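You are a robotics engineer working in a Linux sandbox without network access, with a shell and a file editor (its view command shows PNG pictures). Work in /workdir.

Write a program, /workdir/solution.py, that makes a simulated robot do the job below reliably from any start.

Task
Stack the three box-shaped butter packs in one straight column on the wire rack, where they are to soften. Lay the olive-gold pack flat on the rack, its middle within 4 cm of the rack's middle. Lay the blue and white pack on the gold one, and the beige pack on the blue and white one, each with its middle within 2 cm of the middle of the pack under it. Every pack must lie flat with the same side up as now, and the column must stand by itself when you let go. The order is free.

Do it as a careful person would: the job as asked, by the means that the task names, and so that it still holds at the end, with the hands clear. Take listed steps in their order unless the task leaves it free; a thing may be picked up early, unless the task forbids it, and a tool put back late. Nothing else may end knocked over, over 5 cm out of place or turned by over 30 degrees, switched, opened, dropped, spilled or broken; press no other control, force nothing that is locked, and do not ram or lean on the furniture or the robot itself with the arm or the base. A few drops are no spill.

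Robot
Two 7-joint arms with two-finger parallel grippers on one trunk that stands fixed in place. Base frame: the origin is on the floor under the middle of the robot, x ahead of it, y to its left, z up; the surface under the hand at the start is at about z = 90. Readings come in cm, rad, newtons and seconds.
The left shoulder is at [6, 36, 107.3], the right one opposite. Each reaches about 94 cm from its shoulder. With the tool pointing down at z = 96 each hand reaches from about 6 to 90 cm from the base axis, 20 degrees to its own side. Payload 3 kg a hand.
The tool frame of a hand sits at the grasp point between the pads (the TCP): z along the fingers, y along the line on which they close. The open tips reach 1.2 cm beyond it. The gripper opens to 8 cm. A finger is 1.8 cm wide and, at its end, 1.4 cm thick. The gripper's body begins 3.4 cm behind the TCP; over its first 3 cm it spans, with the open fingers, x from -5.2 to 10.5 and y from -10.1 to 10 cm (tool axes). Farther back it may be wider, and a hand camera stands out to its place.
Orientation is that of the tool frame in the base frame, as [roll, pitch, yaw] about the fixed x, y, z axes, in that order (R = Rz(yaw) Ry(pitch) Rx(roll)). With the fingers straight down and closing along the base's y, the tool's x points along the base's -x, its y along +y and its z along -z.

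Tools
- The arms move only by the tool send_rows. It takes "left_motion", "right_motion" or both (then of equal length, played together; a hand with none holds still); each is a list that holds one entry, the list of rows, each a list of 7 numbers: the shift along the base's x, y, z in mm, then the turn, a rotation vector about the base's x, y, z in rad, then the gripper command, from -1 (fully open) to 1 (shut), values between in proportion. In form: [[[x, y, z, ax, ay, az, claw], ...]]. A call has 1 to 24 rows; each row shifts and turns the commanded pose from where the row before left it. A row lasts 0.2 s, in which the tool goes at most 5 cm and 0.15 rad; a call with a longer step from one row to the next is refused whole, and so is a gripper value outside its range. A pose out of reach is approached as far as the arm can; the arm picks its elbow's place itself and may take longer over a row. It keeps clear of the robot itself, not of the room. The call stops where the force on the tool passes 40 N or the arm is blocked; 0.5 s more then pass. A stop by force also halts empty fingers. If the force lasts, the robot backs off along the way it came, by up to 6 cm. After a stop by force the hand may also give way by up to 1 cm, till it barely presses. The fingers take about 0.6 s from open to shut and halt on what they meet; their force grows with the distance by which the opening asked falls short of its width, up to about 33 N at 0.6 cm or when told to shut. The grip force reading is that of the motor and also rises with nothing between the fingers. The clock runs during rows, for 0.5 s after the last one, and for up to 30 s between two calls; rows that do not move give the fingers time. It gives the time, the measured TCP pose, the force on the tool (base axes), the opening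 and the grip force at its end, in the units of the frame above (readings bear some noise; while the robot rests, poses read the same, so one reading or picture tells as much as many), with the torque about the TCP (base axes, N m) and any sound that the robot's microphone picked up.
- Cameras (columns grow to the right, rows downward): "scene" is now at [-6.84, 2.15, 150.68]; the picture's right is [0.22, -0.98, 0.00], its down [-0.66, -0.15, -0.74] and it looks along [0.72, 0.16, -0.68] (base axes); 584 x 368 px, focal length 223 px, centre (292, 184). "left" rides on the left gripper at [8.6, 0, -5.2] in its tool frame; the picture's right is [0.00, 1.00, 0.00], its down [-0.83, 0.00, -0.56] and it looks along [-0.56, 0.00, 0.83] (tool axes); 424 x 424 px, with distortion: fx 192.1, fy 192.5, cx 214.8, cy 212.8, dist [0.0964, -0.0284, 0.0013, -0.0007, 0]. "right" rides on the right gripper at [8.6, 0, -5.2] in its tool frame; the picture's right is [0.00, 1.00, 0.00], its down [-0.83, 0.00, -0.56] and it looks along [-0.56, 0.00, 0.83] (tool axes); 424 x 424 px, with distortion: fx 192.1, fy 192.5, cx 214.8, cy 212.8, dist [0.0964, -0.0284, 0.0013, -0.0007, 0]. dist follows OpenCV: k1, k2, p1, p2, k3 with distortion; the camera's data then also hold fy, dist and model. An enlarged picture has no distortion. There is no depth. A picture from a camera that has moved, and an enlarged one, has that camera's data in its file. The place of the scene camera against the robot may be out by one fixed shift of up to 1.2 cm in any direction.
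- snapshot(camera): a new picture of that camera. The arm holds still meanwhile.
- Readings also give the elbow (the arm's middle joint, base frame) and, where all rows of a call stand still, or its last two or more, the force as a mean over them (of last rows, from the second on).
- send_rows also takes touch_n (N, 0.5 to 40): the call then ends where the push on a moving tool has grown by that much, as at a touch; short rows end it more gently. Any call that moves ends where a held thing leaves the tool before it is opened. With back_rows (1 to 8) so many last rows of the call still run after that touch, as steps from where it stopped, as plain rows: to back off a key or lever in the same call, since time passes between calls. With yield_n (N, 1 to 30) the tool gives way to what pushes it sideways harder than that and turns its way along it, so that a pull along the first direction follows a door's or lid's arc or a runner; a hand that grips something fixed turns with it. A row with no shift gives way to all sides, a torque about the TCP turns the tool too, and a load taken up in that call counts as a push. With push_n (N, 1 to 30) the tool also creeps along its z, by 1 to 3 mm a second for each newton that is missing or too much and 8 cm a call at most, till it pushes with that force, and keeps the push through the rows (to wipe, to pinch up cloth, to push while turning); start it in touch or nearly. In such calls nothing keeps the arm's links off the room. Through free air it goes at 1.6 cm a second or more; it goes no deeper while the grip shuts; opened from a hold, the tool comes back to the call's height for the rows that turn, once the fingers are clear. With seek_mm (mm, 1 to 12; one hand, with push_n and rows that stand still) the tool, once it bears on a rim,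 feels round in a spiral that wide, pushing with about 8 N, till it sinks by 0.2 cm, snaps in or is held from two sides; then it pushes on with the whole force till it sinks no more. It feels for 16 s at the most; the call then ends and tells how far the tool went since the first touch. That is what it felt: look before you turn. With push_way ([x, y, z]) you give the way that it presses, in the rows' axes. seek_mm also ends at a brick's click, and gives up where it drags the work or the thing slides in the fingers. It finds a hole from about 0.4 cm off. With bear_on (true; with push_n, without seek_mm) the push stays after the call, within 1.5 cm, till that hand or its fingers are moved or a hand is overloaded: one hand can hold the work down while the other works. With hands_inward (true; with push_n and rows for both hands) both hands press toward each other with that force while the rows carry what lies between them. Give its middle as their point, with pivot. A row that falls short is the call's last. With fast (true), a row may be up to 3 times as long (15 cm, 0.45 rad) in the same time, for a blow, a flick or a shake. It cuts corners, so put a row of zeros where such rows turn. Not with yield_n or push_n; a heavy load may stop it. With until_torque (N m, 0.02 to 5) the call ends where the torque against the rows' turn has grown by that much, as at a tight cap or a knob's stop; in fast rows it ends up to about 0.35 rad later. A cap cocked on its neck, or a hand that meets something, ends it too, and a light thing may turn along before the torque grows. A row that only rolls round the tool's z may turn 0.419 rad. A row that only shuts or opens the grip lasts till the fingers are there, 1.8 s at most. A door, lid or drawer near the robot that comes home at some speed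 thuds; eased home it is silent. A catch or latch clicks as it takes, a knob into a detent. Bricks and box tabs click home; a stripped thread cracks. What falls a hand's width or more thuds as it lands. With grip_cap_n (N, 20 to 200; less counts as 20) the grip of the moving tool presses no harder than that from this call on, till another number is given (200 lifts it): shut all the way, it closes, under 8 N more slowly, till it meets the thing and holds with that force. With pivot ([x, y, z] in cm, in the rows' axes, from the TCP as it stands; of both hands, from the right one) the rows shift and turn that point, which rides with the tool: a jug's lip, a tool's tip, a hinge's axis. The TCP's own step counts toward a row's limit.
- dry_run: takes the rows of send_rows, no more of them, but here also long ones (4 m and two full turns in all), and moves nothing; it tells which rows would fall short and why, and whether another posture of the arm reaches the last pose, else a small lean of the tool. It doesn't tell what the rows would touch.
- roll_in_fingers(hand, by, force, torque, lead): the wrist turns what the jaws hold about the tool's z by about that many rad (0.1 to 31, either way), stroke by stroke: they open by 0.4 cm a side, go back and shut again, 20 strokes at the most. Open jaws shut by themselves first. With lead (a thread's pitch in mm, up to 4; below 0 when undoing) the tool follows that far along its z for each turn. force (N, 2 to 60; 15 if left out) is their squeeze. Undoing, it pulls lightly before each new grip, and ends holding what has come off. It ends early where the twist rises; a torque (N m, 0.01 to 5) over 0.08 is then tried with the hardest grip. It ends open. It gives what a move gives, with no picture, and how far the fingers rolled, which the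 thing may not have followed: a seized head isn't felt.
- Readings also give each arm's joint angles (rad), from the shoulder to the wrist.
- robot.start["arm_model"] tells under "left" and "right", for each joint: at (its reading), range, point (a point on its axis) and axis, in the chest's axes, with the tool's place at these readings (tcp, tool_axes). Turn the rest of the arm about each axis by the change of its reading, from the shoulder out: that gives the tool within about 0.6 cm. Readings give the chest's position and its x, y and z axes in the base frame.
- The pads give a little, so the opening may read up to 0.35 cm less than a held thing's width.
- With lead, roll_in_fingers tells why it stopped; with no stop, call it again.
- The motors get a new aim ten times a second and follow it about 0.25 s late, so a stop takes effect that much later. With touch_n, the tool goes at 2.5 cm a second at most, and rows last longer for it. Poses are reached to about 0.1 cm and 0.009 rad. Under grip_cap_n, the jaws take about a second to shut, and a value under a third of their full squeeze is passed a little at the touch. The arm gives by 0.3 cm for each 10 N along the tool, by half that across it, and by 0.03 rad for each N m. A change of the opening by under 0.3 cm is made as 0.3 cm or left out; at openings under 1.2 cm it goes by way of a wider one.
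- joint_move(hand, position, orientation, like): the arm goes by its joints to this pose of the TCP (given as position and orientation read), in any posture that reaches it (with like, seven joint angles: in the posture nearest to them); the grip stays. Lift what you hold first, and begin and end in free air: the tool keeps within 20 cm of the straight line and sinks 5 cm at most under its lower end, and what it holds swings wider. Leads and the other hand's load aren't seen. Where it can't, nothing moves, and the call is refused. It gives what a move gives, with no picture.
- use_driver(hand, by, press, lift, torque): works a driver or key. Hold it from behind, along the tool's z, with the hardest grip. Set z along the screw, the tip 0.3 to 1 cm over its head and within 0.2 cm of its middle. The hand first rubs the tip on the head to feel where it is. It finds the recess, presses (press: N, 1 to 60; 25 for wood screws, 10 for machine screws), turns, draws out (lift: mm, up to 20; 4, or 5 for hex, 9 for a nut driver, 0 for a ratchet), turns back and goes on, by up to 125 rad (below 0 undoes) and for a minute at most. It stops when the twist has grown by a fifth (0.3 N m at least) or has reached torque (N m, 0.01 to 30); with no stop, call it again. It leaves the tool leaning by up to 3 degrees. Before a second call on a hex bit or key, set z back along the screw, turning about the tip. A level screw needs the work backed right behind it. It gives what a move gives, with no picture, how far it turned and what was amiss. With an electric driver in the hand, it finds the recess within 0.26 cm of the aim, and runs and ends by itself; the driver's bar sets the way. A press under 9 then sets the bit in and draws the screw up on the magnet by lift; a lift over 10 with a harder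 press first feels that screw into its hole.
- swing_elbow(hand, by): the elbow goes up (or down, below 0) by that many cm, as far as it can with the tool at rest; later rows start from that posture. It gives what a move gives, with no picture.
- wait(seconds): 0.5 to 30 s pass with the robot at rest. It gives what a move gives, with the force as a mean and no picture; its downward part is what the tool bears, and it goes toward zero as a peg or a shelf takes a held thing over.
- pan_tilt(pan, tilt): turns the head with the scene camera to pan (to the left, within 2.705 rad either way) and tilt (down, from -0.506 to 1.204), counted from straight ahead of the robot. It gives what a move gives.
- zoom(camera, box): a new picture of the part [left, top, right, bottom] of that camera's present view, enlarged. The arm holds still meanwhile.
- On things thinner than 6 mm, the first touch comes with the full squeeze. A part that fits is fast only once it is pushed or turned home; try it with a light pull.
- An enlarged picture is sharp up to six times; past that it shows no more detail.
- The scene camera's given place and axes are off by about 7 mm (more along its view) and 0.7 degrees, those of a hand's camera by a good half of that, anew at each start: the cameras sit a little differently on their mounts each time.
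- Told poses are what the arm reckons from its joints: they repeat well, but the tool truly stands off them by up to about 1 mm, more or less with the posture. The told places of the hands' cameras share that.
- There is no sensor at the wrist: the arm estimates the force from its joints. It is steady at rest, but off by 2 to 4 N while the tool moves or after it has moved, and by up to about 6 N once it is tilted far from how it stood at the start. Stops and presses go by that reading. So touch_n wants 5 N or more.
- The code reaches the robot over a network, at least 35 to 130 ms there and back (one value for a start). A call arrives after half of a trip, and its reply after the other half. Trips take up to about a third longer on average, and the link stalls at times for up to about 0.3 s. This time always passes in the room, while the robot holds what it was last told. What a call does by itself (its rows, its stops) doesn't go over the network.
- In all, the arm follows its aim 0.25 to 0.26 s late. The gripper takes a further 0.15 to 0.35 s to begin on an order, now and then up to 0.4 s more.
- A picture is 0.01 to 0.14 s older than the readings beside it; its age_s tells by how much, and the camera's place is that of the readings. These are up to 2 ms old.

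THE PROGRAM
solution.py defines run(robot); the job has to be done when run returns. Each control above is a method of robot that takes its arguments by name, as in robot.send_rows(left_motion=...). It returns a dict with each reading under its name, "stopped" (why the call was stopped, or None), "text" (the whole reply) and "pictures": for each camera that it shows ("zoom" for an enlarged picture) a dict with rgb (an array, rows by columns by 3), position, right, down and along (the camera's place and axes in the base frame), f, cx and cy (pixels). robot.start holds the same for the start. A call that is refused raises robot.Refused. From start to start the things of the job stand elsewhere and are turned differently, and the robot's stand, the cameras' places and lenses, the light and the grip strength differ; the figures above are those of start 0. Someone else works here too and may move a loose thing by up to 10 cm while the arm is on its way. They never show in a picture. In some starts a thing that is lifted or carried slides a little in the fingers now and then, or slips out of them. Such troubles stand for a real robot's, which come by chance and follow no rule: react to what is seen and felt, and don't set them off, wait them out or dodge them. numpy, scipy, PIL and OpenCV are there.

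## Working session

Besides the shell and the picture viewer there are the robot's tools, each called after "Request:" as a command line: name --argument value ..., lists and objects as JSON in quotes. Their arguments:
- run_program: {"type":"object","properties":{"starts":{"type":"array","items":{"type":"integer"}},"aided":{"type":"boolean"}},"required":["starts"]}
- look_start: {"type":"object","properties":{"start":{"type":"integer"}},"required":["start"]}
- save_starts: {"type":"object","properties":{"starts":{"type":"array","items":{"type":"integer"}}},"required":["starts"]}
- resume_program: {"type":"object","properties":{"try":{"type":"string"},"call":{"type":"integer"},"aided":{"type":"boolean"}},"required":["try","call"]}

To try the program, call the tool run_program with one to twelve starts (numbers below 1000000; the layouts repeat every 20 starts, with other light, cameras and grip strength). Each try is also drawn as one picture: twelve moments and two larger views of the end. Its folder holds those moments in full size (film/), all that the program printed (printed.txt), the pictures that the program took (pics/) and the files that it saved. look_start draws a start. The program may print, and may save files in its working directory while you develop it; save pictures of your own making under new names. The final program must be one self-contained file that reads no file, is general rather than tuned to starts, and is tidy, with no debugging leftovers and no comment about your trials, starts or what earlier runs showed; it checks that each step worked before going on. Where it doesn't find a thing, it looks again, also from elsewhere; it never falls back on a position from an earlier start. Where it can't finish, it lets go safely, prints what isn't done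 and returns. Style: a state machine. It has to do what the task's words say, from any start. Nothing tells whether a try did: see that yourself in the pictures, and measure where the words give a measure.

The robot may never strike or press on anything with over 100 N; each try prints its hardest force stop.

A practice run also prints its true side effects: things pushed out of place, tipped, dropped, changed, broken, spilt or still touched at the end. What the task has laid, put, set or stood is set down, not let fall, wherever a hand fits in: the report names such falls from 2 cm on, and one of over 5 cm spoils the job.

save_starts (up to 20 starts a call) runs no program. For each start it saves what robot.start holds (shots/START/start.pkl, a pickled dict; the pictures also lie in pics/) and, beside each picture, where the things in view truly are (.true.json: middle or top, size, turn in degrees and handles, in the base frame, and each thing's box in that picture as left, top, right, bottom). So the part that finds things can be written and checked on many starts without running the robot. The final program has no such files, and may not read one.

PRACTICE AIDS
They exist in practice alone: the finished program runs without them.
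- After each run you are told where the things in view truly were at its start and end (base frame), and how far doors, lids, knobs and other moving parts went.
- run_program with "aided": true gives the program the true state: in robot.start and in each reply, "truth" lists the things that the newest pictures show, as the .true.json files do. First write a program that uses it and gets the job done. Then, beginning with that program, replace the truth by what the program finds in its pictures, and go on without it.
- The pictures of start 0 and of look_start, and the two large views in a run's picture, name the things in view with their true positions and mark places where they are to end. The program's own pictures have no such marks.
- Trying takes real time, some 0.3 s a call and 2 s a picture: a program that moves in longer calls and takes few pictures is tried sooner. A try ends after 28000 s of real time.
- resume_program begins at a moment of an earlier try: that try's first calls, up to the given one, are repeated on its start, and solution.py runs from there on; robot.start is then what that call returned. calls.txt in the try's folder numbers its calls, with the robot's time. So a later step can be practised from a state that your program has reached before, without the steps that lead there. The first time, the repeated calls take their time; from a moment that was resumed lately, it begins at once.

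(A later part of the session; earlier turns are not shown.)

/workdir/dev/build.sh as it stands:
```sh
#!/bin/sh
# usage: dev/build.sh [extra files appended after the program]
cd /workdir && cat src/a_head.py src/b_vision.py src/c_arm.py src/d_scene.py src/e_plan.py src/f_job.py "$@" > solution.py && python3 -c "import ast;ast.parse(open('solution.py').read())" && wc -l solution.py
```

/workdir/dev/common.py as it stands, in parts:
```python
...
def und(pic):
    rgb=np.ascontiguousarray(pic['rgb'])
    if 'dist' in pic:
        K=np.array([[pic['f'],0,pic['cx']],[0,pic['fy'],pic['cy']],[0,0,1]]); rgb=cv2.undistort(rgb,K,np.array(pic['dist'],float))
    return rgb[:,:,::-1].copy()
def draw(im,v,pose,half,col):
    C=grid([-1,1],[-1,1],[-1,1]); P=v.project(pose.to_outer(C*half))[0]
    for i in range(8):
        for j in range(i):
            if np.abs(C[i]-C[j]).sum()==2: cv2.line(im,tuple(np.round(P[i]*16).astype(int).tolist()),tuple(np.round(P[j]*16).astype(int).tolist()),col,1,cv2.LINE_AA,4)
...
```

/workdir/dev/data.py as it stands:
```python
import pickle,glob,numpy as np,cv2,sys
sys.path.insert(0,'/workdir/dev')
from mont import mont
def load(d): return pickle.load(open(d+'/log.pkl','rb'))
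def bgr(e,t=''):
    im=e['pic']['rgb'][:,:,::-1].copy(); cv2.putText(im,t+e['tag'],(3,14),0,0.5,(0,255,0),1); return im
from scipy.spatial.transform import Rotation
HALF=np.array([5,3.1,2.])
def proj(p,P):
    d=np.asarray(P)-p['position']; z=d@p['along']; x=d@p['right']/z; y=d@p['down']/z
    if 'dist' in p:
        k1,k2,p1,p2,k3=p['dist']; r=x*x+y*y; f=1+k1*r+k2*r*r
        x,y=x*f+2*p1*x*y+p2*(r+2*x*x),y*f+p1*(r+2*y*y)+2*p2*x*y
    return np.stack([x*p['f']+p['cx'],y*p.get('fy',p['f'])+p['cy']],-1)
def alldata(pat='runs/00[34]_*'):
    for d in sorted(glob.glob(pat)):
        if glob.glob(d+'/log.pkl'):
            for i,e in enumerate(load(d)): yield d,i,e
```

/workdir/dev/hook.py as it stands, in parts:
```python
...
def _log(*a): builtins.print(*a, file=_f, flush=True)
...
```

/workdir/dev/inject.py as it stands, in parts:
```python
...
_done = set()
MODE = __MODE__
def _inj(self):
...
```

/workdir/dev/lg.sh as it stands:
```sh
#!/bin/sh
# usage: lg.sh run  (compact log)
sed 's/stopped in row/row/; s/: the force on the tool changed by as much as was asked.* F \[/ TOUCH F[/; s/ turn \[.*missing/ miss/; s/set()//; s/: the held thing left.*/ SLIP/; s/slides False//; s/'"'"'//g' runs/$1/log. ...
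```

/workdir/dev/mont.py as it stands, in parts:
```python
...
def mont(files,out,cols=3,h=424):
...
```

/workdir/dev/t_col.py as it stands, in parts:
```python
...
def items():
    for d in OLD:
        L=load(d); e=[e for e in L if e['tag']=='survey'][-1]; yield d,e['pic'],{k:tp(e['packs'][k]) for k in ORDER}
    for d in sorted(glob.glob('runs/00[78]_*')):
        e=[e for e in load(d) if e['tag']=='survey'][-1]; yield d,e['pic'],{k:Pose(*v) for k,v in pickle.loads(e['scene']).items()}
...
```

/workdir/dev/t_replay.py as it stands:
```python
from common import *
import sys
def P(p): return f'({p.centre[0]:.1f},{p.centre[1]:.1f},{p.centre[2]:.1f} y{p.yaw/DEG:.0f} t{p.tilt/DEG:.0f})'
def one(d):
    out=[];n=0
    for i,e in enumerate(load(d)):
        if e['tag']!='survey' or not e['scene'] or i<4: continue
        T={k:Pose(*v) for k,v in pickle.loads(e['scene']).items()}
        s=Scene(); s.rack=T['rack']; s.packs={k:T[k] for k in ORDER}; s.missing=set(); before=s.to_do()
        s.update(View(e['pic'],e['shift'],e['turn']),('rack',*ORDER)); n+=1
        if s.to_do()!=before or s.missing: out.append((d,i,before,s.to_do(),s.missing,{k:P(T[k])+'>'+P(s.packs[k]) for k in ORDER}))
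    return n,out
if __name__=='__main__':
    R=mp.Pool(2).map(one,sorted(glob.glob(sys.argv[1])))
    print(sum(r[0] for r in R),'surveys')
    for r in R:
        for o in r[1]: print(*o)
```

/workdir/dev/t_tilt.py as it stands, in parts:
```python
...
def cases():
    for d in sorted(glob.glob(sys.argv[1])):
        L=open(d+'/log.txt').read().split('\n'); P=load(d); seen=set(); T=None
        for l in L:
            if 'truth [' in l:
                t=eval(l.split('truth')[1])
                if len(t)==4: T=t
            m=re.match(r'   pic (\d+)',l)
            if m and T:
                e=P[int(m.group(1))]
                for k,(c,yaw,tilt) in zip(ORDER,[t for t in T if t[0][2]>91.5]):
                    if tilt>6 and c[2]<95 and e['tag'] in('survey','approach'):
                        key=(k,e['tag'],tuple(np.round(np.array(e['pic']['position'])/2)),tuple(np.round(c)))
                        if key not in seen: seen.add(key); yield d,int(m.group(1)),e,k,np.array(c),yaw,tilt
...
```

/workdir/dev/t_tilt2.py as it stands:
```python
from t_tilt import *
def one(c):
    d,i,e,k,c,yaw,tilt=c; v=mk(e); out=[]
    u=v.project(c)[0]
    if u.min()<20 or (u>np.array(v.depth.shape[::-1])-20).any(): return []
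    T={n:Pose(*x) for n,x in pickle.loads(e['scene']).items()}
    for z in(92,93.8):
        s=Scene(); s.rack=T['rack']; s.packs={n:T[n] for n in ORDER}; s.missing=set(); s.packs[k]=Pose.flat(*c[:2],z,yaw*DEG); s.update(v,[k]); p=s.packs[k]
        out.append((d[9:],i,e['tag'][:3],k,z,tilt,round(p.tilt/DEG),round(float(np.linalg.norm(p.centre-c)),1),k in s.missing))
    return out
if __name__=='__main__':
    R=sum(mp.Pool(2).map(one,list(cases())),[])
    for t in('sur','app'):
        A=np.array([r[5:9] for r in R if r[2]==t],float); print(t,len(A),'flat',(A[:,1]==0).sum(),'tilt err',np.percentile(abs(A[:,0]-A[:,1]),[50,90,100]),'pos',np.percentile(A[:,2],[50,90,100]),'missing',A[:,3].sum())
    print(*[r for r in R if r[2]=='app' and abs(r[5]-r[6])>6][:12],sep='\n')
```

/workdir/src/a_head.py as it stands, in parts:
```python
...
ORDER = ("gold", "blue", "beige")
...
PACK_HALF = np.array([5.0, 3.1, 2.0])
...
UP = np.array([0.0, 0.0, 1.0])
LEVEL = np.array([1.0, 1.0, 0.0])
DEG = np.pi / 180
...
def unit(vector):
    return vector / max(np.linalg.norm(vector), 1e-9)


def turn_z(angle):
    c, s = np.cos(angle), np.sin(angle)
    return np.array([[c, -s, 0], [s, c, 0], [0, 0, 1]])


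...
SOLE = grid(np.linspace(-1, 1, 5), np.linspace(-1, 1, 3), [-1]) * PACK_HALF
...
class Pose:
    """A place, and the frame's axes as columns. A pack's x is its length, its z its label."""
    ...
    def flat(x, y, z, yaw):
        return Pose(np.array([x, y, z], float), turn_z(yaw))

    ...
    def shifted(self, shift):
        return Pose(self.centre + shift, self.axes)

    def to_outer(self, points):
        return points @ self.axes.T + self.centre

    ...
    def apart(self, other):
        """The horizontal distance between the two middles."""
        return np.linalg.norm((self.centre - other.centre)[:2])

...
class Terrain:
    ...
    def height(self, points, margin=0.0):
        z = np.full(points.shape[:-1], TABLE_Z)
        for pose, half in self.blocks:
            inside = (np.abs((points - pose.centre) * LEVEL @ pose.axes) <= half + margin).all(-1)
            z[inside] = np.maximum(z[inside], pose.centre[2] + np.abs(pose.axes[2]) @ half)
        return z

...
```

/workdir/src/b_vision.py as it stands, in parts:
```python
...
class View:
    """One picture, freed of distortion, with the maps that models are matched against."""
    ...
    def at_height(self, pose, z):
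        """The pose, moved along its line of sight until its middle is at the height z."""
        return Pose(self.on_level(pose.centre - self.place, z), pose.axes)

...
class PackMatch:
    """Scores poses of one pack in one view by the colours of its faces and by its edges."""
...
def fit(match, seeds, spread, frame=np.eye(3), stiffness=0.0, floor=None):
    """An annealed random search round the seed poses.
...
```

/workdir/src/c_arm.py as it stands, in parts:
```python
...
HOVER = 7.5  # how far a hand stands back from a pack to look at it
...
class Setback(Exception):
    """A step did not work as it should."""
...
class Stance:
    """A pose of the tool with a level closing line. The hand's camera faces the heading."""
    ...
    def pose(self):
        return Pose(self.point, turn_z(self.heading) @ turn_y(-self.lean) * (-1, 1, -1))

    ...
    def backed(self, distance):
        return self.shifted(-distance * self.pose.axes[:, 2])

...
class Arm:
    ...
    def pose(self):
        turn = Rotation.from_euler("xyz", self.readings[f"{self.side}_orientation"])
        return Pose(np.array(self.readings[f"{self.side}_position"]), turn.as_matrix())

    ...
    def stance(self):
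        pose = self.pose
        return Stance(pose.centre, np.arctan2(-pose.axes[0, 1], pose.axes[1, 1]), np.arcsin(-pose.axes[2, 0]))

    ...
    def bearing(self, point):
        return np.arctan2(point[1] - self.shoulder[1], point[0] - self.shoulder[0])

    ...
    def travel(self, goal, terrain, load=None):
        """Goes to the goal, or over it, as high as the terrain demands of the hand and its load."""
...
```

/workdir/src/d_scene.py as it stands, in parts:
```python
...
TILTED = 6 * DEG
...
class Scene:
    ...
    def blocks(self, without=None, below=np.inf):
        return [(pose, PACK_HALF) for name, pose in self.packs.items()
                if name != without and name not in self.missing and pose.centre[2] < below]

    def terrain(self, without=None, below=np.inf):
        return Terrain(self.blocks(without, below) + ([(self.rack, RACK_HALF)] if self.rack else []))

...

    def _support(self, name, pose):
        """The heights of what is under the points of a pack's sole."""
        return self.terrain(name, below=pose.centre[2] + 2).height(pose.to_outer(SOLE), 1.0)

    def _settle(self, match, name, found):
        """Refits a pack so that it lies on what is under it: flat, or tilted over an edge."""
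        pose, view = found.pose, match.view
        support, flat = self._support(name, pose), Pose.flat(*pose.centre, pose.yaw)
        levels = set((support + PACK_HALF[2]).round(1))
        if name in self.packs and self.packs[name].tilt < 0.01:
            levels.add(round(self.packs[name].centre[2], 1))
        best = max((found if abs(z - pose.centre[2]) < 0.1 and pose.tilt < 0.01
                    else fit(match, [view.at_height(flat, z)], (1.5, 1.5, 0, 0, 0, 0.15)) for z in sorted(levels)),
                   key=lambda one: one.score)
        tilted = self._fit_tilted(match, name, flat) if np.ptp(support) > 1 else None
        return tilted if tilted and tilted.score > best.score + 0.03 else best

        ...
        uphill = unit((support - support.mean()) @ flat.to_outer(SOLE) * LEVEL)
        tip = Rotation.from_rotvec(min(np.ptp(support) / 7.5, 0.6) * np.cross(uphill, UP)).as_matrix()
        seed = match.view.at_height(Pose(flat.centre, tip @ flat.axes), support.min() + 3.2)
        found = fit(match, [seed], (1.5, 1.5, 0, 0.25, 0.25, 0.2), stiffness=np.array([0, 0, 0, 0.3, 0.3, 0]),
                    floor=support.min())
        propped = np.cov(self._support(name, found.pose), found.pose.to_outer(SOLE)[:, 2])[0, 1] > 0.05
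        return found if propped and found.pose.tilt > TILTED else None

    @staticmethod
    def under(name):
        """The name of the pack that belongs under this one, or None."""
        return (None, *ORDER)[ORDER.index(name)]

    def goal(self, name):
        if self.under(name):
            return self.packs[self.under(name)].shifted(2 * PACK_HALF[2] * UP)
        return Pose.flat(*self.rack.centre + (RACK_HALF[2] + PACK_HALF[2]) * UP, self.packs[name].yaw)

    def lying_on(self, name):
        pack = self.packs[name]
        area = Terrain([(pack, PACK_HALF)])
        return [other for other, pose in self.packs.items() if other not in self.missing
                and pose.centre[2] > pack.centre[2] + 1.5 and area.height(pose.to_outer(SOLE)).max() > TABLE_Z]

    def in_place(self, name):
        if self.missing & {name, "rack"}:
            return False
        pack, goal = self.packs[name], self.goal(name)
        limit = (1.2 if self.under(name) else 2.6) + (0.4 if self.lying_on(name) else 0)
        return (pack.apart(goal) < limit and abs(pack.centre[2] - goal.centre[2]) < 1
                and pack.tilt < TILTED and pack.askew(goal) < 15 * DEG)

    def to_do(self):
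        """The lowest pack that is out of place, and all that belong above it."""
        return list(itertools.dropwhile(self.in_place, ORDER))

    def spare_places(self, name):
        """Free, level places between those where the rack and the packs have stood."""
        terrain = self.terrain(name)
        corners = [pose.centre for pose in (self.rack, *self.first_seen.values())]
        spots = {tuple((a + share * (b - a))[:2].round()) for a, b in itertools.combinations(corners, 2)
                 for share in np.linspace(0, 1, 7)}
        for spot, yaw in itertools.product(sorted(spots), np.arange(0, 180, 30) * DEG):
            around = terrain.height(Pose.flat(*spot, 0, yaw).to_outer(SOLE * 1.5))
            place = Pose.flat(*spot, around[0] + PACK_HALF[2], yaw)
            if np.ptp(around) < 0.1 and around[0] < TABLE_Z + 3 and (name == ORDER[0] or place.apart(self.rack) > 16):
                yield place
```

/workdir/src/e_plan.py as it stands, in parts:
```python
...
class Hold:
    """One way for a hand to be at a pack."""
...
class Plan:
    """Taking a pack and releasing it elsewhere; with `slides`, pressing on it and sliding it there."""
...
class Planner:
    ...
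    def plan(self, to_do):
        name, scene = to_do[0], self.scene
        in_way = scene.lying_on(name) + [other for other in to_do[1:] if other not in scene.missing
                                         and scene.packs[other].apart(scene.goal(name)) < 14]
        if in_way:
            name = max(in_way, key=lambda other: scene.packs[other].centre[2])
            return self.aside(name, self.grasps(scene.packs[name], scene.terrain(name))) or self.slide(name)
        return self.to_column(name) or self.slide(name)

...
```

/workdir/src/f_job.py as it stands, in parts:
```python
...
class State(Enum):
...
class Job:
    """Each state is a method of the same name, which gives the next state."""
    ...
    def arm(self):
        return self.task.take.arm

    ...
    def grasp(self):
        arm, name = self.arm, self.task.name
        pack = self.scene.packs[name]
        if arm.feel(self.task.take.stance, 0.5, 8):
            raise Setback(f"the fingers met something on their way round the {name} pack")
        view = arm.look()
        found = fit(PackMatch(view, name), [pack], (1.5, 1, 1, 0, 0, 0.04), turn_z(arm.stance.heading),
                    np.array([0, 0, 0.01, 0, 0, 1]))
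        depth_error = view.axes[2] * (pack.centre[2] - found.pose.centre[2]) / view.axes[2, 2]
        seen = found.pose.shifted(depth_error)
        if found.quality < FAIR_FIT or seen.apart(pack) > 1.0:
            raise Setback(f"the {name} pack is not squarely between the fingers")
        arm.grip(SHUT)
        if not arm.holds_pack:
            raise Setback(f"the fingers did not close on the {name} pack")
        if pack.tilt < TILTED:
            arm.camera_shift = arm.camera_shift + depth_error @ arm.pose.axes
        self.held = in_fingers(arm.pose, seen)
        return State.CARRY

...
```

```bash
cd /workdir && sed -i 's/best.score + 0.03 else best/best.score + 0.015 else best/' src/d_scene.py && OMP_NUM_THREADS=1 python3 dev/t_tilt2.py 'runs/01[01]_*'; OMP_NUM_THREADS=1 python3 dev/t_replay.py 'runs/00[89]_*' | cut -c1-250; OMP_NUM_THREADS=1 python3 dev/t_find.py; grep -h "{'gold" runs/00[89]_*/log.txt | wc -l
```

```text
sur 44 flat 3 tilt err [ 2.   5.7 14. ] pos [0.7  1.17 1.7 ] missing 0.0
app 116 flat 5 tilt err [ 1.  4. 13.] pos [0.7 0.9 1.7] missing 0.0
('start116', 35, 'app', 'beige', 93.8, 13, 20, 0.7, False)
('start117', 9, 'app', 'gold', 92, 11, 0, 1.2, False)
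('start119', 7, 'app', 'gold', 92, 13, 0, 1.6, False)
('start119', 7, 'app', 'gold', 93.8, 13, 0, 1.6, False)
('start119', 14, 'app', 'gold', 92, 13, 0, 1.7, False)
('start119', 14, 'app', 'gold', 93.8, 13, 0, 1.7, False)
80 surveys
runs/008_start18 27 ['blue', 'beige'] ['beige'] set() {'gold': '(60.6,21.6,93.8 y90 t0)>(60.9,21.4,93.8 y90 t0)', 'blue': '(62.7,25.6,97.8 y24 t0)>(60.9,21.7,97.8 y90 t0)', 'beige': '(57.0,0.0,92.0 y-90 t0)>(56.7,0.3,92.0 y-90 t0)'}
all moved 244 bad 1
first 88 bad 0
hover 94 bad 3
hover moved 27 bad 0
track 376 bad 0
004_start2 46 hover beige 2.0 (array([-1.8,  0.8,  0. ]), 0)
004_start3 9 all moved gold 3.2 (array([-2.3,  0.3,  2.2]), 0)
004_start5 16 hover blue 1.5 (array([-0.2,  1.5,  0. ]), 0)
006_start11 10 hover blue 1.4 (array([ 1.4, -0.4,  0. ]), 0)
250
```

```bash
cd /workdir && sed "s/__MODE__/dict(blue=(3.5,11), beige=(3.5,12))/" dev/inject.py > dev/inj_now.py && dev/build.sh dev/hook.py dev/inj_now.py
```

```text
1206 solution.py
```

Request:
run_program --starts '[101,103,112,117]' --aided true

```text
start 101: the program ran to its end; ended at 173 s after 93 calls; force stops 0; side effects: none; picture: runs/012_start101/film.png
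truly, at the start (base frame, cm): butter pack middle [51.0, -10.0, 92.0], turned -90.0 degrees; cooling rack top [60.2, 13.3, 91.8], turned 3.0 degrees; butter pack middle [64.0, -10.0, 92.0], turned -90.0 degrees; butter pack middle [77.0, -10.0, 92.0], turned -90.0 degrees; cooling rack middle [60.2, 13.3, 90.9], turned 3.0 degrees; clear cake box middle [55.2, 41.2, 91.8], turned -60.0 degrees; cake box lid middle [69.1, 49.2, 94.3], turned to 162.0 degrees (shut 0.0, open 162.0); pumpkin cake middle [82.3, 45.3, 92.5]
truly, at the end (base frame, cm): butter pack middle [59.5, 13.0, 93.8], turned -90.0 degrees; cooling rack top [60.2, 13.3, 91.8], turned 3.0 degrees; butter pack middle [59.4, 13.0, 97.8], turned -89.0 degrees; butter pack middle [59.3, 12.8, 101.8], turned -86.0 degrees; clear cake box middle [55.2, 41.2, 91.8], turned -60.0 degrees; cake box lid middle [69.1, 49.2, 94.3], turned to 162.0 degrees (shut 0.0, open 162.0); cooling rack middle [60.2, 13.3, 90.9], turned 3.0 degrees; pumpkin cake middle [82.3, 45.3, 92.5]; paper square middle [83.3, 47.0, 90.1], its own corners [[78.4, 55.8, 90.0], [74.0, 43.9, 90.0], [88.7, 37.8, 90.0], [89.0, 51.7, 90.5]], 100% lying open
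truly, parts that move: cake box lid turns from 0 (shut) to 162 (open) degrees: 162 at the start, 162 to 162 on the way, 162 at the end
The gold pack is set down at x = 59.4, y = 12.9.
carry: injected drop
grasp: the blue pack is not squarely between the fingers
grasp: the blue pack is not squarely between the fingers
The blue pack is set down at x = 59.4, y = 12.6.
carry: injected drop
The beige pack is set down at x = 59.2, y = 12.5.
The column stands on the rack.

start 103: the program ran to its end; ended at 121 s after 61 calls; force stops 0; side effects: butter pack was dropped, not set down; butter pack doesn't lie flat; picture: runs/012_start103/film.png
truly, at the start (base frame, cm): butter pack middle [46.0, -10.0, 92.0], turned -90.0 degrees; cooling rack top [63.6, 11.0, 91.8], turned 5.0 degrees; butter pack middle [59.0, -10.0, 92.0], turned -90.0 degrees; butter pack middle [72.0, -10.0, 92.0], turned -90.0 degrees; cooling rack middle [63.6, 11.0, 90.9], turned 5.0 degrees; clear cake box middle [50.2, 41.2, 91.8], turned -60.0 degrees
truly, at the end (base frame, cm): butter pack middle [62.5, 11.3, 93.8], turned -91.0 degrees; cooling rack top [63.6, 11.0, 91.8], turned 5.0 degrees; butter pack middle [61.1, 1.7, 95.8], turned -91.0 degrees; butter pack middle [72.0, -10.0, 92.0], turned -90.0 degrees; clear cake box middle [50.2, 41.2, 91.8], turned -60.0 degrees; cake box lid middle [64.0, 49.2, 94.3], turned to 162.0 degrees (shut 0.0, open 162.0); pumpkin cake middle [77.3, 45.3, 92.5]; cooling rack middle [63.6, 11.0, 90.9], turned 5.0 degrees; paper square middle [78.2, 47.1, 90.1], its own corners [[73.4, 55.8, 90.0], [69.0, 43.9, 90.0], [83.7, 37.8, 90.0], [84.0, 51.8, 90.5]], 100% lying open
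truly, parts that move: cake box lid turns from 0 (shut) to 162 (open) degrees: 162 at the start, 162 to 162 on the way, 162 at the end
The gold pack is set down at x = 62.5, y = 10.9.
carry: injected drop
grasp: the blue pack is not squarely between the fingers
grasp: the blue pack is not squarely between the fingers
Not done, still to be stacked: blue, beige.

start 112: the program ran to its end; ended at 143 s after 88 calls; force stops 0; side effects: none; picture: runs/012_start112/film.png
truly, at the start (base frame, cm): butter pack middle [51.0, -10.0, 92.0], turned -90.0 degrees; cooling rack top [70.9, 15.5, 91.8], turned -7.0 degrees; butter pack middle [64.0, -10.0, 92.0], turned -90.0 degrees; butter pack middle [77.0, -10.0, 92.0], turned -90.0 degrees; cooling rack middle [70.9, 15.5, 90.9], turned -7.0 degrees; clear cake box middle [55.2, 41.2, 91.8], turned -60.0 degrees; cake box lid middle [69.1, 49.2, 94.3], turned to 162.0 degrees (shut 0.0, open 162.0); pumpkin cake middle [82.3, 45.3, 92.5]
truly, at the end (base frame, cm): butter pack middle [70.1, 15.9, 93.8], turned -110.0 degrees; butter pack middle [70.0, 15.9, 97.8], turned -110.0 degrees; butter pack middle [70.2, 15.7, 101.8], turned -113.0 degrees; clear cake box middle [55.2, 41.2, 91.8], turned -60.0 degrees; cake box lid middle [69.1, 49.2, 94.3], turned to 162.0 degrees (shut 0.0, open 162.0); cooling rack middle [70.9, 15.5, 90.9], turned -7.0 degrees; pumpkin cake middle [82.3, 45.3, 92.5]; paper square middle [83.3, 47.0, 90.1], its own corners [[78.4, 55.8, 90.0], [74.0, 43.9, 90.0], [88.7, 37.8, 90.0], [89.0, 51.7, 90.5]], 100% lying open
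truly, parts that move: cake box lid turns from 0 (shut) to 162 (open) degrees: 162 at the start, 162 to 162 on the way, 162 at the end
The gold pack is set down at x = 70.3, y = 16.4.
carry: injected drop
The blue pack is set down at x = 69.8, y = 15.4.
carry: injected drop
The beige pack is set down at x = 70.0, y = 15.2.
The column stands on the rack.

start 117: the program ran to its end; ended at 163 s after 81 calls; force stops 0; side effects: butter pack tipped; butter pack was dropped, not set down; picture: runs/012_start117/film.png
truly, at the start (base frame, cm): butter pack middle [56.0, -10.0, 92.0], turned -90.0 degrees; cooling rack top [74.0, 13.5, 91.8], turned 7.0 degrees; butter pack middle [69.0, -10.0, 92.0], turned -90.0 degrees; butter pack middle [82.0, -10.0, 92.0], turned -90.0 degrees; clear cake box middle [60.2, 41.2, 91.8], turned -60.0 degrees; cooling rack middle [74.0, 13.5, 90.9], turned 7.0 degrees; cake box lid middle [74.0, 49.2, 94.3], turned to 162.0 degrees (shut 0.0, open 162.0)
truly, at the end (base frame, cm): butter pack middle [73.5, 12.8, 93.8], turned -121.0 degrees; cooling rack top [74.0, 13.5, 91.8], turned 7.0 degrees; butter pack middle [73.3, 12.9, 97.8], turned -120.0 degrees; butter pack middle [78.8, 4.8, 94.9], turned -104.0 degrees; clear cake box middle [60.2, 41.2, 91.8], turned -60.0 degrees; cake box lid middle [74.0, 49.2, 94.3], turned to 162.0 degrees (shut 0.0, open 162.0); cooling rack middle [74.0, 13.5, 90.9], turned 7.0 degrees
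truly, parts that move: cake box lid turns from 0 (shut) to 162 (open) degrees: 162 at the start, 162 to 162 on the way, 162 at the end
The gold pack is set down at x = 73.7, y = 12.9.
carry: injected drop
The blue pack is set down at x = 73.3, y = 12.7.
carry: injected drop
grasp: the fingers met something on their way round the blue pack
Not done, still to be stacked: beige.
```

```bash
cd /workdir && for s in 101 103 112 117; do grep -A2 INJECT runs/012_start$s/log.txt | grep INJECT; grep -A6 INJECT runs/012_start$s/log.txt | grep -m9 truth | uniq | cut -c7-130; done; ls runs/012_start103/film runs/012_start103/pics | tr '\n' ' ' | cut -c1-900; dev/lg.sh 012_start103 | sed -n '/INJECT blue/,$p' | grep -v "fit \|   pic\|APPROACH\|PLAN$" | awk '/truth/{if($0==last)next; last=$0}1' | sed "s/, beige: .*//; s/gold: ([^)]*), //; s/truth \[([^)]*), /truth /; s/), (.*//" | cut -c1-130 | head -32
```

```text
INJECT blue (3.5, 11) 10.5 [61.2,2.7,101.4 h91 l-0]
INJECT beige (3.5, 12) 11.5 [66.0,3.8,105.3 h92 l-0]
truth [([59.5, 13.0, 93.8], -91.0, 0), ([61.1, 2.9, 93.8], -89.0, 0), ([77.0, -10.0, 92.0], -90.0, 0), ([60.2, 13.3, 90.9], 
truth [([59.5, 13.0, 93.8], -90.0, 0), ([59.4, 13.0, 97.8], -89.0, 0), ([65.7, 4.9, 93.8], -99.0, 0), ([60.2, 13.3, 90.9], 3
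INJECT blue (3.5, 11) 7.1 [61.1,4.3,101.4 h90 l0]
truth [([62.5, 11.3, 93.8], -91.0, 0), ([61.1, 1.6, 95.8], -91.0, 26), ([72.0, -10.0, 92.0], -90.0, 0), ([63.6, 11.0, 90.9],
INJECT blue (3.5, 11) 7.4 [68.2,9.5,101.4 h-105 l0]
INJECT beige (3.5, 12) 5.0 [70.9,12.0,106.1 h75 l20]
truth [([70.1, 15.9, 93.8], -110.0, 0), ([66.0, 4.3, 93.8], -114.0, 0), ([77.0, -10.0, 92.0], -90.0, 0), ([70.9, 15.5, 90.9]
truth [([70.1, 15.9, 93.8], -110.0, 0), ([70.0, 15.9, 97.8], -110.0, 0), ([70.8, 11.5, 101.8], -105.0, 0), ([70.9, 15.5, 90.
INJECT blue (3.5, 11) 7.7 [71.9,4.8,101.4 h-112 l0]
INJECT beige (3.5, 12) 7.2 [75.7,5.6,106.1 h68 l20]
truth [([73.5, 12.8, 93.8], -121.0, 0), ([71.8, -2.5, 93.2], -102.0, 13), ([82.0, -10.0, 92.0], -90.0, 0), ([74.0, 13.5, 90.
truth [([73.5, 12.8, 93.8], -121.0, 0), ([73.3, 12.9, 97.8], -120.0, 0), ([78.8, 4.7, 94.9], -104.0, 90), ([74.0, 13.5, 90.9
runs/012_start103/film: 00_0s.png 01_11s.png 02_18s.png 03_30s.png 04_48s.png 05_53s.png 06_69s.png 07_80s.png 08_91s.png 09_105s.png 10_112s.png 11_121s.png  runs/012_start103/pics: 000_left.json 000_left.png 000_right.json 000_right.png 000_scene.json 000_scene.png 002_scene.json 002_scene.png 005_zoom.json 005_zoom.png 008_right.json 008_right.png 010_zoom.json 010_zoom.png 013_right.json 013_right.png 015_right.json 015_right.png 019_right.json 019_right.png 027_zoom.json 027_zoom.png 029_right.json 029_right.png 032_right.json 032_right.png 041_zoom.json 041_zoom.png 043_left.json 043_left.png 047_right.json 047_right.png 050_right.json 050_right.png 055_zoom.json 055_zoom.png 058_left.json 058_left.png 060_left.json 060_left.png 063_left.json 063_left.png 068_zoom.json 068_zoom.png 070_left.json 070_left.png 073_left.json 073_left.png 075_left.json 075_left.png 
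INJECT blue (3.5, 11) 7.1 [61.1,4.3,101.4 h90 l0]
PRINT carry: injected drop
  54.2 RECOVER
      truth ([61.1, 1.6, 95.8], -91.0, 26
  56.5 SURVEY
    {blue: (62.9,1.3,93.7 y82 t19)
    blue left [61.6,0.5,96.9 h14 l0] -> [54.7,-3.5,96.9 h14 l0] onto None slides True cost 0.54
    {blue: (62.0,1.2,93.8 y80 t0)
    blue right [62.0,1.2,95.2 h80 l20] -> [59.0,-10.0,93.0 h30 l20] onto None  cost 1.68
    {blue: (61.6,0.9,93.8 y80 t0)
  73.4 GRASP
    send [61.6,0.9,95.2 h80 l20] {touch_n: 8} None F [-0.7, -1.3, -0.3] op 7.98
PRINT grasp: the blue pack is not squarely between the fingers
  80.2 RECOVER
  82.6 SURVEY
    {blue: (62.9,1.3,93.7 y82 t19)
    blue left [62.9,1.3,94.0 h-98 l0] -> [61.9,11.7,98.7 h-87 l18] onto gold  cost 1.16
    {blue: (60.6,1.1,94.3 y89 t29)
    blue left [60.6,1.1,94.6 h-91 l0] -> [61.9,11.7,99.1 h-87 l29] onto gold  cost 0.86
    {blue: (60.9,0.8,94.3 y92 t27)
  93.3 GRASP
    send [61.0,0.7,94.9 h-88 l-0] {touch_n: 8} None F [0.8, 1.6, 5.5] op 8.02
      truth ([61.1, 1.7, 95.8], -91.0, 26
PRINT grasp: the blue pack is not squarely between the fingers
  98.4 RECOVER
 101.0 SURVEY
    {blue: (62.8,1.3,93.7 y81 t19)
    blue left [62.8,1.3,94.0 h-99 l0] -> [61.8,12.0,98.8 h-87 l19] onto gold  cost 1.18
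    {blue: (60.3,0.9,94.3 y88 t26)
    blue left [60.3,0.9,94.9 h-92 l10] -> [61.8,12.0,99.3 h-87 l35] onto gold  cost 1.14
    {blue: (60.7,1.6,93.8 y91 t0)
    blue left [60.7,1.6,95.2 h-89 l10] -> [61.8,12.0,98.4 h-87 l10] onto gold  cost 0.55
```

```bash
cd /workdir && python3 - <<'E'
s=open('src/d_scene.py').read()
i=s.index('        tilted = self._fit_tilted(match, name, flat)'); j=s.index('    @staticmethod\n    def under')
s=s[:i]+'''        for floor in np.unique(support.round(1))[:-1]:
            tilted = self._fit_tilted(match, name, flat, np.maximum(support, floor))
            if tilted and tilted.score > best.score + 0.015:
                best = tilted
        return best

    def _fit_tilted(self, match, name, flat, support):
        """Fits a pack with one edge on the lowest and its sole on the highest part of its support."""
        uphill = unit((support - support.mean()) @ flat.to_outer(SOLE) * LEVEL)
        tip = Rotation.from_rotvec(min(np.ptp(support) / 7.5, 0.6) * np.cross(uphill, UP)).as_matrix()
        seed = match.view.at_height(Pose(flat.centre, tip @ flat.axes), support.min() + 2.5 + 0.4 * np.ptp(support))
        found = fit(match, [seed], (1.5, 1.5, 0, 0.25, 0.25, 0.2), stiffness=np.array([0, 0, 0, 0.3, 0.3, 0]),
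                    floor=support.min())
        propped = np.cov(self._support(name, found.pose), found.pose.to_outer(SOLE)[:, 2])[0, 1] > 0.05
        return found if propped and found.pose.tilt > TILTED else None

'''+s[j:]
open('src/d_scene.py','w').write(s)
E
sed -i 's/if tilt>6 and c\[2\]<95 and/if 6<tilt<60 and c[2]<98 and/' dev/t_tilt.py; OMP_NUM_THREADS=1 python3 dev/t_tilt2.py 'runs/012_*'
for s in 117 101; do echo; dev/lg.sh 012_start$s | sed -n "/INJECT $([ $s = 117 ] && echo beige || echo blue)/,\$p" | grep -v "fit \|   pic\|APPROACH\|PLAN$\|truth" | sed "s/gold: ([^)]*), //; s/ rack (.*miss/ miss/" | cut -c1-130 | head -24; done
```

```text
sur 4 flat 0 tilt err [3. 6. 6.] pos [0.55 0.7  0.7 ] missing 0.0
app 14 flat 6 tilt err [ 3. 26. 26.] pos [1.9  4.01 4.1 ] missing 0.0
('start103', 11, 'app', 'blue', 92, 26, 0, 2.2, False)
('start103', 11, 'app', 'blue', 93.8, 26, 0, 2.3, False)
('start103', 12, 'app', 'blue', 92, 26, 0, 3.8, False)
('start103', 12, 'app', 'blue', 93.8, 26, 0, 3.8, False)
('start103', 21, 'app', 'blue', 92, 26, 0, 4.1, False)
('start103', 21, 'app', 'blue', 93.8, 26, 0, 4.1, False)

INJECT beige (3.5, 12) 7.2 [75.7,5.6,106.1 h68 l20]
PRINT carry: injected drop
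 109.0 RECOVER
 111.0 SURVEY
    {blue: (73.3,12.3,97.8 y60 t0), beige: (82.9,4.6,93.0 y83 t12)} miss 
    beige right [82.1,3.3,96.2 h73 l38] -> [78.1,-3.6,96.2 h73 l38] onto None slides True cost 2.82
    {blue: (73.3,12.3,97.8 y60 t0), beige: (78.8,9.5,93.8 y74 t0)} miss 
    blue left [73.3,12.3,98.1 h60 l0] -> [67.0,-10.0,92.3 h60 l-0] onto None  cost 0.74
    {blue: (73.4,12.6,97.8 y60 t0), beige: (78.8,9.5,93.8 y74 t0)} miss 
 130.9 GRASP
    send [73.4,12.5,99.3 h61 l-0] {touch_n: 8} row 16 (left hand) TOUCH F[2.5, 1.1, 2.1] op 7.98
PRINT grasp: the fingers met something on their way round the blue pack
 135.0 RECOVER
 137.7 SURVEY
    {blue: (73.1,12.1,97.8 y60 t0), beige: (82.9,4.5,92.9 y84 t11)} miss 
    beige right [82.1,3.2,96.1 h73 l32] -> [78.1,-3.8,96.1 h73 l32] onto None slides True cost 2.78
    {blue: (73.1,12.1,97.8 y60 t0), beige: (78.8,8.1,93.8 y77 t0)} miss 
    blue left [73.1,12.1,98.1 h-120 l0] -> [67.0,-10.0,92.3 h-120 l-0] onto None  cost 0.85
    {blue: (73.4,13.3,97.8 y60 t0), beige: (78.8,8.1,93.8 y77 t0)} miss 
 157.7 FINISH
PRINT Not done, still to be stacked: beige.

INJECT blue (3.5, 11) 10.5 [61.2,2.7,101.4 h91 l-0]
PRINT carry: injected drop
  53.4 RECOVER
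  55.3 SURVEY
    {blue: (60.7,2.6,93.8 y92 t0), beige: (76.6,-10.0,92.0 y89 t0)} miss 
    blue left [60.7,2.6,94.1 h-88 l0] -> [59.0,12.6,98.1 h-86 l0] onto gold  cost 0.70
    {blue: (61.1,2.8,93.8 y91 t0), beige: (76.6,-10.0,92.0 y89 t0)} miss 
  64.7 GRASP
    send [61.1,2.8,94.1 h-89 l-0] {touch_n: 8} None F [-0.3, 0.7, 0.0] op 7.99
PRINT grasp: the blue pack is not squarely between the fingers
  69.1 RECOVER
  71.3 SURVEY
    {blue: (62.8,2.6,92.0 y91 t0), beige: (76.7,-10.0,92.0 y88 t0)} miss 
    blue left [62.8,2.6,93.4 h-89 l0] -> [59.0,12.7,98.1 h-86 l0] onto gold  cost 0.73
    {blue: (61.0,2.8,93.8 y90 t0), beige: (76.7,-10.0,92.0 y88 t0)} miss 
    blue left [61.0,2.8,95.2 h-90 l10] -> [59.0,12.7,98.4 h-86 l10] onto gold  cost 0.54
    {blue: (61.1,2.8,93.8 y91 t0), beige: (76.7,-10.0,92.0 y88 t0)} miss 
  81.7 GRASP
    send [61.2,2.9,95.2 h-89 l10] {touch_n: 8} None F [-0.4, -0.2, 1.0] op 7.99
PRINT grasp: the blue pack is not squarely between the fingers
  85.8 RECOVER
  88.1 SURVEY
    {blue: (62.8,2.6,92.0 y91 t0), beige: (76.6,-10.0,92.0 y89 t0)} miss 
    blue left [62.8,2.6,93.4 h-89 l0] -> [58.9,12.5,98.1 h-86 l0] onto gold  cost 0.72
```

```bash
cd /workdir && dev/lg.sh 012_start101 | grep -B3 "not squarely" | cut -c1-120; python3 - <<'E'
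import sys; sys.path.insert(0,'dev')
from common import *
L=load('runs/012_start101'); ims=[]
for i,e in enumerate(L):
    if e['tag']=='grasp' and len(ims)<4:
        v=View(e['pic'],e['shift']); im=und(e['pic']); T={k:Pose(*x) for k,x in pickle.loads(e['scene']).items()}
        for k in ORDER[:2]: draw(im,v,T[k],PACK_HALF,(0,255,0))
        ims.append(im)
mont(ims[1:],'dev/a.png',3,424)
E
```

```text
      truth [([59.5, 13.0, 93.8], -91.0, 0), ([61.1, 2.9, 93.8], -89.0, 0), ([77.0, -10.0, 92.0], -90.0, 0), ([60.2, 13.
   pic 12
     fit blue n1 (61.0,5.9,93.9 y91 t0) s0.53 q0.59 v0.85
PRINT grasp: the blue pack is not squarely between the fingers
--
      truth [([59.5, 13.0, 93.8], -91.0, 0), ([61.1, 2.9, 93.8], -89.0, 0), ([77.0, -10.0, 92.0], -90.0, 0), ([60.2, 13.
   pic 16
     fit blue n1 (61.0,2.8,94.0 y89 t0) s0.51 q0.53 v1.00
PRINT grasp: the blue pack is not squarely between the fingers
```

View /workdir/dev/a.png

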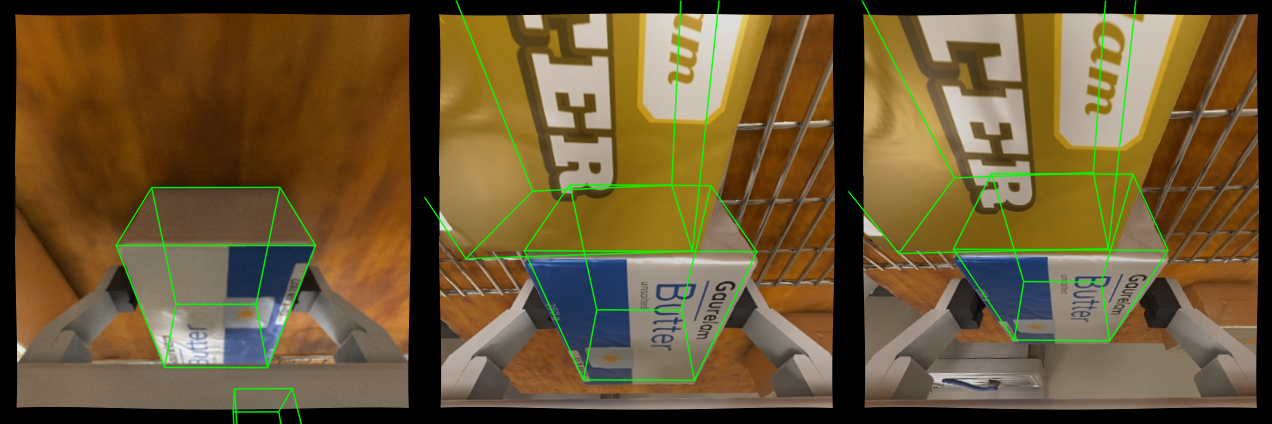

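```bash
cd /workdir && python3 - <<'E'
def sub(f,a,b):
    s=open(f).read(); assert s.count(a)==1,(f,a,s.count(a)); open(f,'w').write(s.replace(a,b))
sub('src/f_job.py','''        found = fit(PackMatch(view, name), [pack], (1.5, 1, 1, 0, 0, 0.04), turn_z(arm.stance.heading),
                    np.array([0, 0, 0.01, 0, 0, 1]))''','''        found = fit(PackMatch(view, name, self.scene.blocks(name)), [pack], (1.5, 1, 1, 0, 0, 0.04),
                    turn_z(arm.stance.heading), np.array([0, 0, 0.01, 0, 0, 1]))''')
sub('src/e_plan.py','''        in_way = scene.lying_on(name) + [other for other in to_do[1:] if other not in scene.missing
                                         and scene.packs[other].apart(scene.goal(name)) < 14]
''','''        in_way = [other for other in to_do[1:] if other not in scene.missing
                  and (other in scene.lying_on(name) or scene.packs[other].apart(scene.goal(name)) < 14)]
''')
f='src/d_scene.py'
sub(f,'''    def _support(self, name, pose):
        """The heights of what is under the points of a pack's sole."""
        return self.terrain(name, below=pose.centre[2] + 2).height(pose.to_outer(SOLE), 1.0)
''','''    def _support(self, name, pose, margin):
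        """The heights of what is under, or within the margin of, the points of a pack's sole."""
        return self.terrain(name, below=pose.centre[2] + 2).height(pose.to_outer(SOLE), margin).round(1)
''')
sub(f,'''        support, flat = self._support(name, pose), Pose.flat(*pose.centre, pose.yaw)
        levels = set((support + PACK_HALF[2]).round(1))
''','''        flat = Pose.flat(*pose.centre, pose.yaw)
        levels = set(self._support(name, pose, 1.0) + PACK_HALF[2])
''')
sub(f,'''        for floor in np.unique(support.round(1))[:-1]:
''','''        support = self._support(name, flat, 2.0)
        for floor in np.unique(support)[:-1]:
''')
sub(f,'self._support(name, found.pose)','self._support(name, found.pose, 1.5)')
E
OMP_NUM_THREADS=1 python3 dev/t_tilt2.py 'runs/01[012]_*'; OMP_NUM_THREADS=1 python3 dev/t_replay.py 'runs/00[89]_*' | cut -c1-250; OMP_NUM_THREADS=1 python3 dev/t_find.py
```

```text
sur 48 flat 7 tilt err [ 2. 12. 14.] pos [0.7 1.7 3.5] missing 0.0
app 130 flat 20 tilt err [ 1.  13.1 26. ] pos [0.7 1.9 4.1] missing 0.0
('start112', 8, 'app', 'gold', 92, 14, 0, 2.1, False)
('start112', 8, 'app', 'gold', 93.8, 14, 0, 2.1, False)
('start112', 9, 'app', 'gold', 92, 14, 0, 2.3, False)
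('start112', 7, 'app', 'gold', 92, 14, 0, 1.9, False)
('start116', 35, 'app', 'beige', 93.8, 13, 20, 0.7, False)
('start117', 9, 'app', 'gold', 92, 11, 0, 1.2, False)
('start117', 9, 'app', 'gold', 93.8, 11, 0, 1.2, False)
('start117', 10, 'app', 'gold', 92, 11, 0, 1.1, False)
('start119', 7, 'app', 'gold', 92, 13, 0, 1.6, False)
('start119', 7, 'app', 'gold', 93.8, 13, 0, 1.6, False)
('start119', 14, 'app', 'gold', 92, 13, 0, 1.7, False)
('start119', 14, 'app', 'gold', 93.8, 13, 0, 1.7, False)
80 surveys
runs/008_start18 27 ['blue', 'beige'] ['beige'] set() {'gold': '(60.6,21.6,93.8 y90 t0)>(60.9,21.4,93.8 y90 t0)', 'blue': '(62.7,25.6,97.8 y24 t0)>(60.9,21.7,97.8 y90 t0)', 'beige': '(57.0,0.0,92.0 y-90 t0)>(56.7,0.3,92.0 y-90 t0)'}
all moved 244 bad 1
first 88 bad 0
hover 94 bad 3
hover moved 27 bad 1
track 376 bad 0
004_start2 46 hover beige 2.0 (array([-1.8,  0.8,  0. ]), 0)
004_start3 9 all moved gold 3.2 (array([-2.3,  0.3,  2.2]), 0)
004_start5 16 hover blue 1.5 (array([-0.2,  1.5,  0. ]), 0)
006_start11 10 hover blue 1.4 (array([ 1.4, -0.4,  0. ]), 0)
006_start13 29 hover moved beige 15.8 (array([11.6, 10.5,  1.9]), 22)
```

```bash
cd /workdir && python3 - <<'E'
def sub(f,a,b):
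    s=open(f).read(); assert s.count(a)==1,(f,a,s.count(a)); open(f,'w').write(s.replace(a,b))
f='src/d_scene.py'
sub(f,'''    def _support(self, name, pose, margin):
        """The heights of what is under, or within the margin of, the points of a pack's sole."""
        return self.terrain(name, below=pose.centre[2] + 2).height(pose.to_outer(SOLE), margin).round(1)
''','''    def _support(self, name, pose):
        """The heights of what is under a pack and close round it."""
        return self.terrain(name, below=pose.centre[2] + 2).height(pose.to_outer(WIDE_SOLE)).round(1)
''')
sub(f,'''        flat = Pose.flat(*pose.centre, pose.yaw)
        levels = set(self._support(name, pose, 1.0) + PACK_HALF[2])
''','''        support, flat = self._support(name, pose), Pose.flat(*pose.centre, pose.yaw)
        levels = set(support + PACK_HALF[2])
''')
sub(f,'''        support = self._support(name, flat, 2.0)
''','')
sub(f,'self._support(name, found.pose, 1.5)','self._support(name, found.pose)')
sub(f,'''around = terrain.height(Pose.flat(*spot, 0, yaw).to_outer(SOLE * 1.5))''','''around = terrain.height(Pose.flat(*spot, 0, yaw).to_outer(WIDE_SOLE))''')
sub('src/a_head.py','''* PACK_HALF


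@dataclass''','''* PACK_HALF
WIDE_SOLE = SOLE * (1.4, 1.5, 1.0)


@dataclass''')
E
OMP_NUM_THREADS=1 python3 dev/t_tilt2.py 'runs/01[012]_*'; OMP_NUM_THREADS=1 python3 dev/t_replay.py 'runs/00[89]_*' | cut -c1-250; OMP_NUM_THREADS=1 python3 dev/t_find.py
```

```text
sur 48 flat 4 tilt err [ 2.   6.6 14. ] pos [0.7  1.42 3.4 ] missing 0.0
app 130 flat 8 tilt err [ 1.  5. 26.] pos [0.7  1.61 4.1 ] missing 0.0
('start116', 35, 'app', 'beige', 93.8, 13, 20, 0.7, False)
('start117', 9, 'app', 'gold', 92, 11, 0, 1.2, False)
('start117', 9, 'app', 'gold', 93.8, 11, 0, 1.2, False)
('start119', 7, 'app', 'gold', 92, 13, 0, 1.6, False)
('start119', 7, 'app', 'gold', 93.8, 13, 0, 1.6, False)
('start119', 14, 'app', 'gold', 92, 13, 0, 1.7, False)
('start119', 14, 'app', 'gold', 93.8, 13, 0, 1.7, False)
('start103', 12, 'app', 'blue', 92, 26, 37, 1.2, False)
('start103', 12, 'app', 'blue', 93.8, 26, 37, 1.3, False)
('start103', 21, 'app', 'blue', 92, 26, 0, 4.1, False)
('start103', 21, 'app', 'blue', 93.8, 26, 0, 4.1, False)
80 surveys
runs/008_start18 27 ['blue', 'beige'] ['beige'] set() {'gold': '(60.6,21.6,93.8 y90 t0)>(60.9,21.4,93.8 y90 t0)', 'blue': '(62.7,25.6,97.8 y24 t0)>(60.9,21.7,97.8 y90 t0)', 'beige': '(57.0,0.0,92.0 y-90 t0)>(56.7,0.3,92.0 y-90 t0)'}
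all moved 244 bad 4
first 88 bad 0
hover 94 bad 3
hover moved 27 bad 0
track 376 bad 0
004_start2 46 hover beige 2.0 (array([-1.8,  0.8,  0. ]), 0)
004_start3 9 all moved gold 3.2 (array([-2.3,  0.3,  2.2]), 0)
004_start5 16 hover blue 1.5 (array([-0.2,  1.5,  0. ]), 0)
004_start6 63 all moved gold 99 (array([-6.8, -7.1,  0. ]), 0)
004_start6 63 all moved blue 6.6 (array([ 5.2,  1. , -4. ]), 0)
004_start6 63 all moved beige 7.2 (array([ 5.8,  1.2, -4. ]), 0)
006_start11 10 hover blue 1.4 (array([ 1.4, -0.4,  0. ]), 0)
```

```bash
cd /workdir && cat > dev/inj2.py <<'E'


# ---- fault injection (not part of the final program)
_done = set()
_align = Job.align
def _al(self):
    if self.task.onto and self.task.name not in _done:
        _done.add(self.task.name); _log('INJECT align'); raise Setback('injected: lower pack gone')
    return _align(self)
Job.align = _al
_survey = Job.survey
def _sv(self):
    r = _survey(self)
    if r is State.PLAN and 'lost' not in _done and self.scene.in_place('gold'):
        _done.add('lost'); self.scene.missing |= {'blue', 'rack'}; _log('INJECT lost'); return State.SEARCH
    if r is State.PLAN and 'far' not in _done and self.scene.packs['beige'].centre[0] > 80:
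        _done.add('far'); arm = self.arms[1]; pack = self.scene.packs['beige']; _log('INJECT far')
        shift = unit((pack.centre - arm.shoulder) * LEVEL) * 7
        st = Stance(pack.centre + 3.2 * UP - unit(shift), arm.bearing(pack.centre), 38 * DEG)
        self.task = Plan('beige', Hold(arm, pack, st, 0), Hold(arm, pack.shifted(shift), st.shifted(shift), 0), slides=True)
        arm.travel(st.backed(HOVER), self.scene.terrain()); return State.SLIDE
    return r
Job.survey = _sv
E
dev/build.sh dev/hook.py dev/inj2.py
```

```text
1202 solution.py
```

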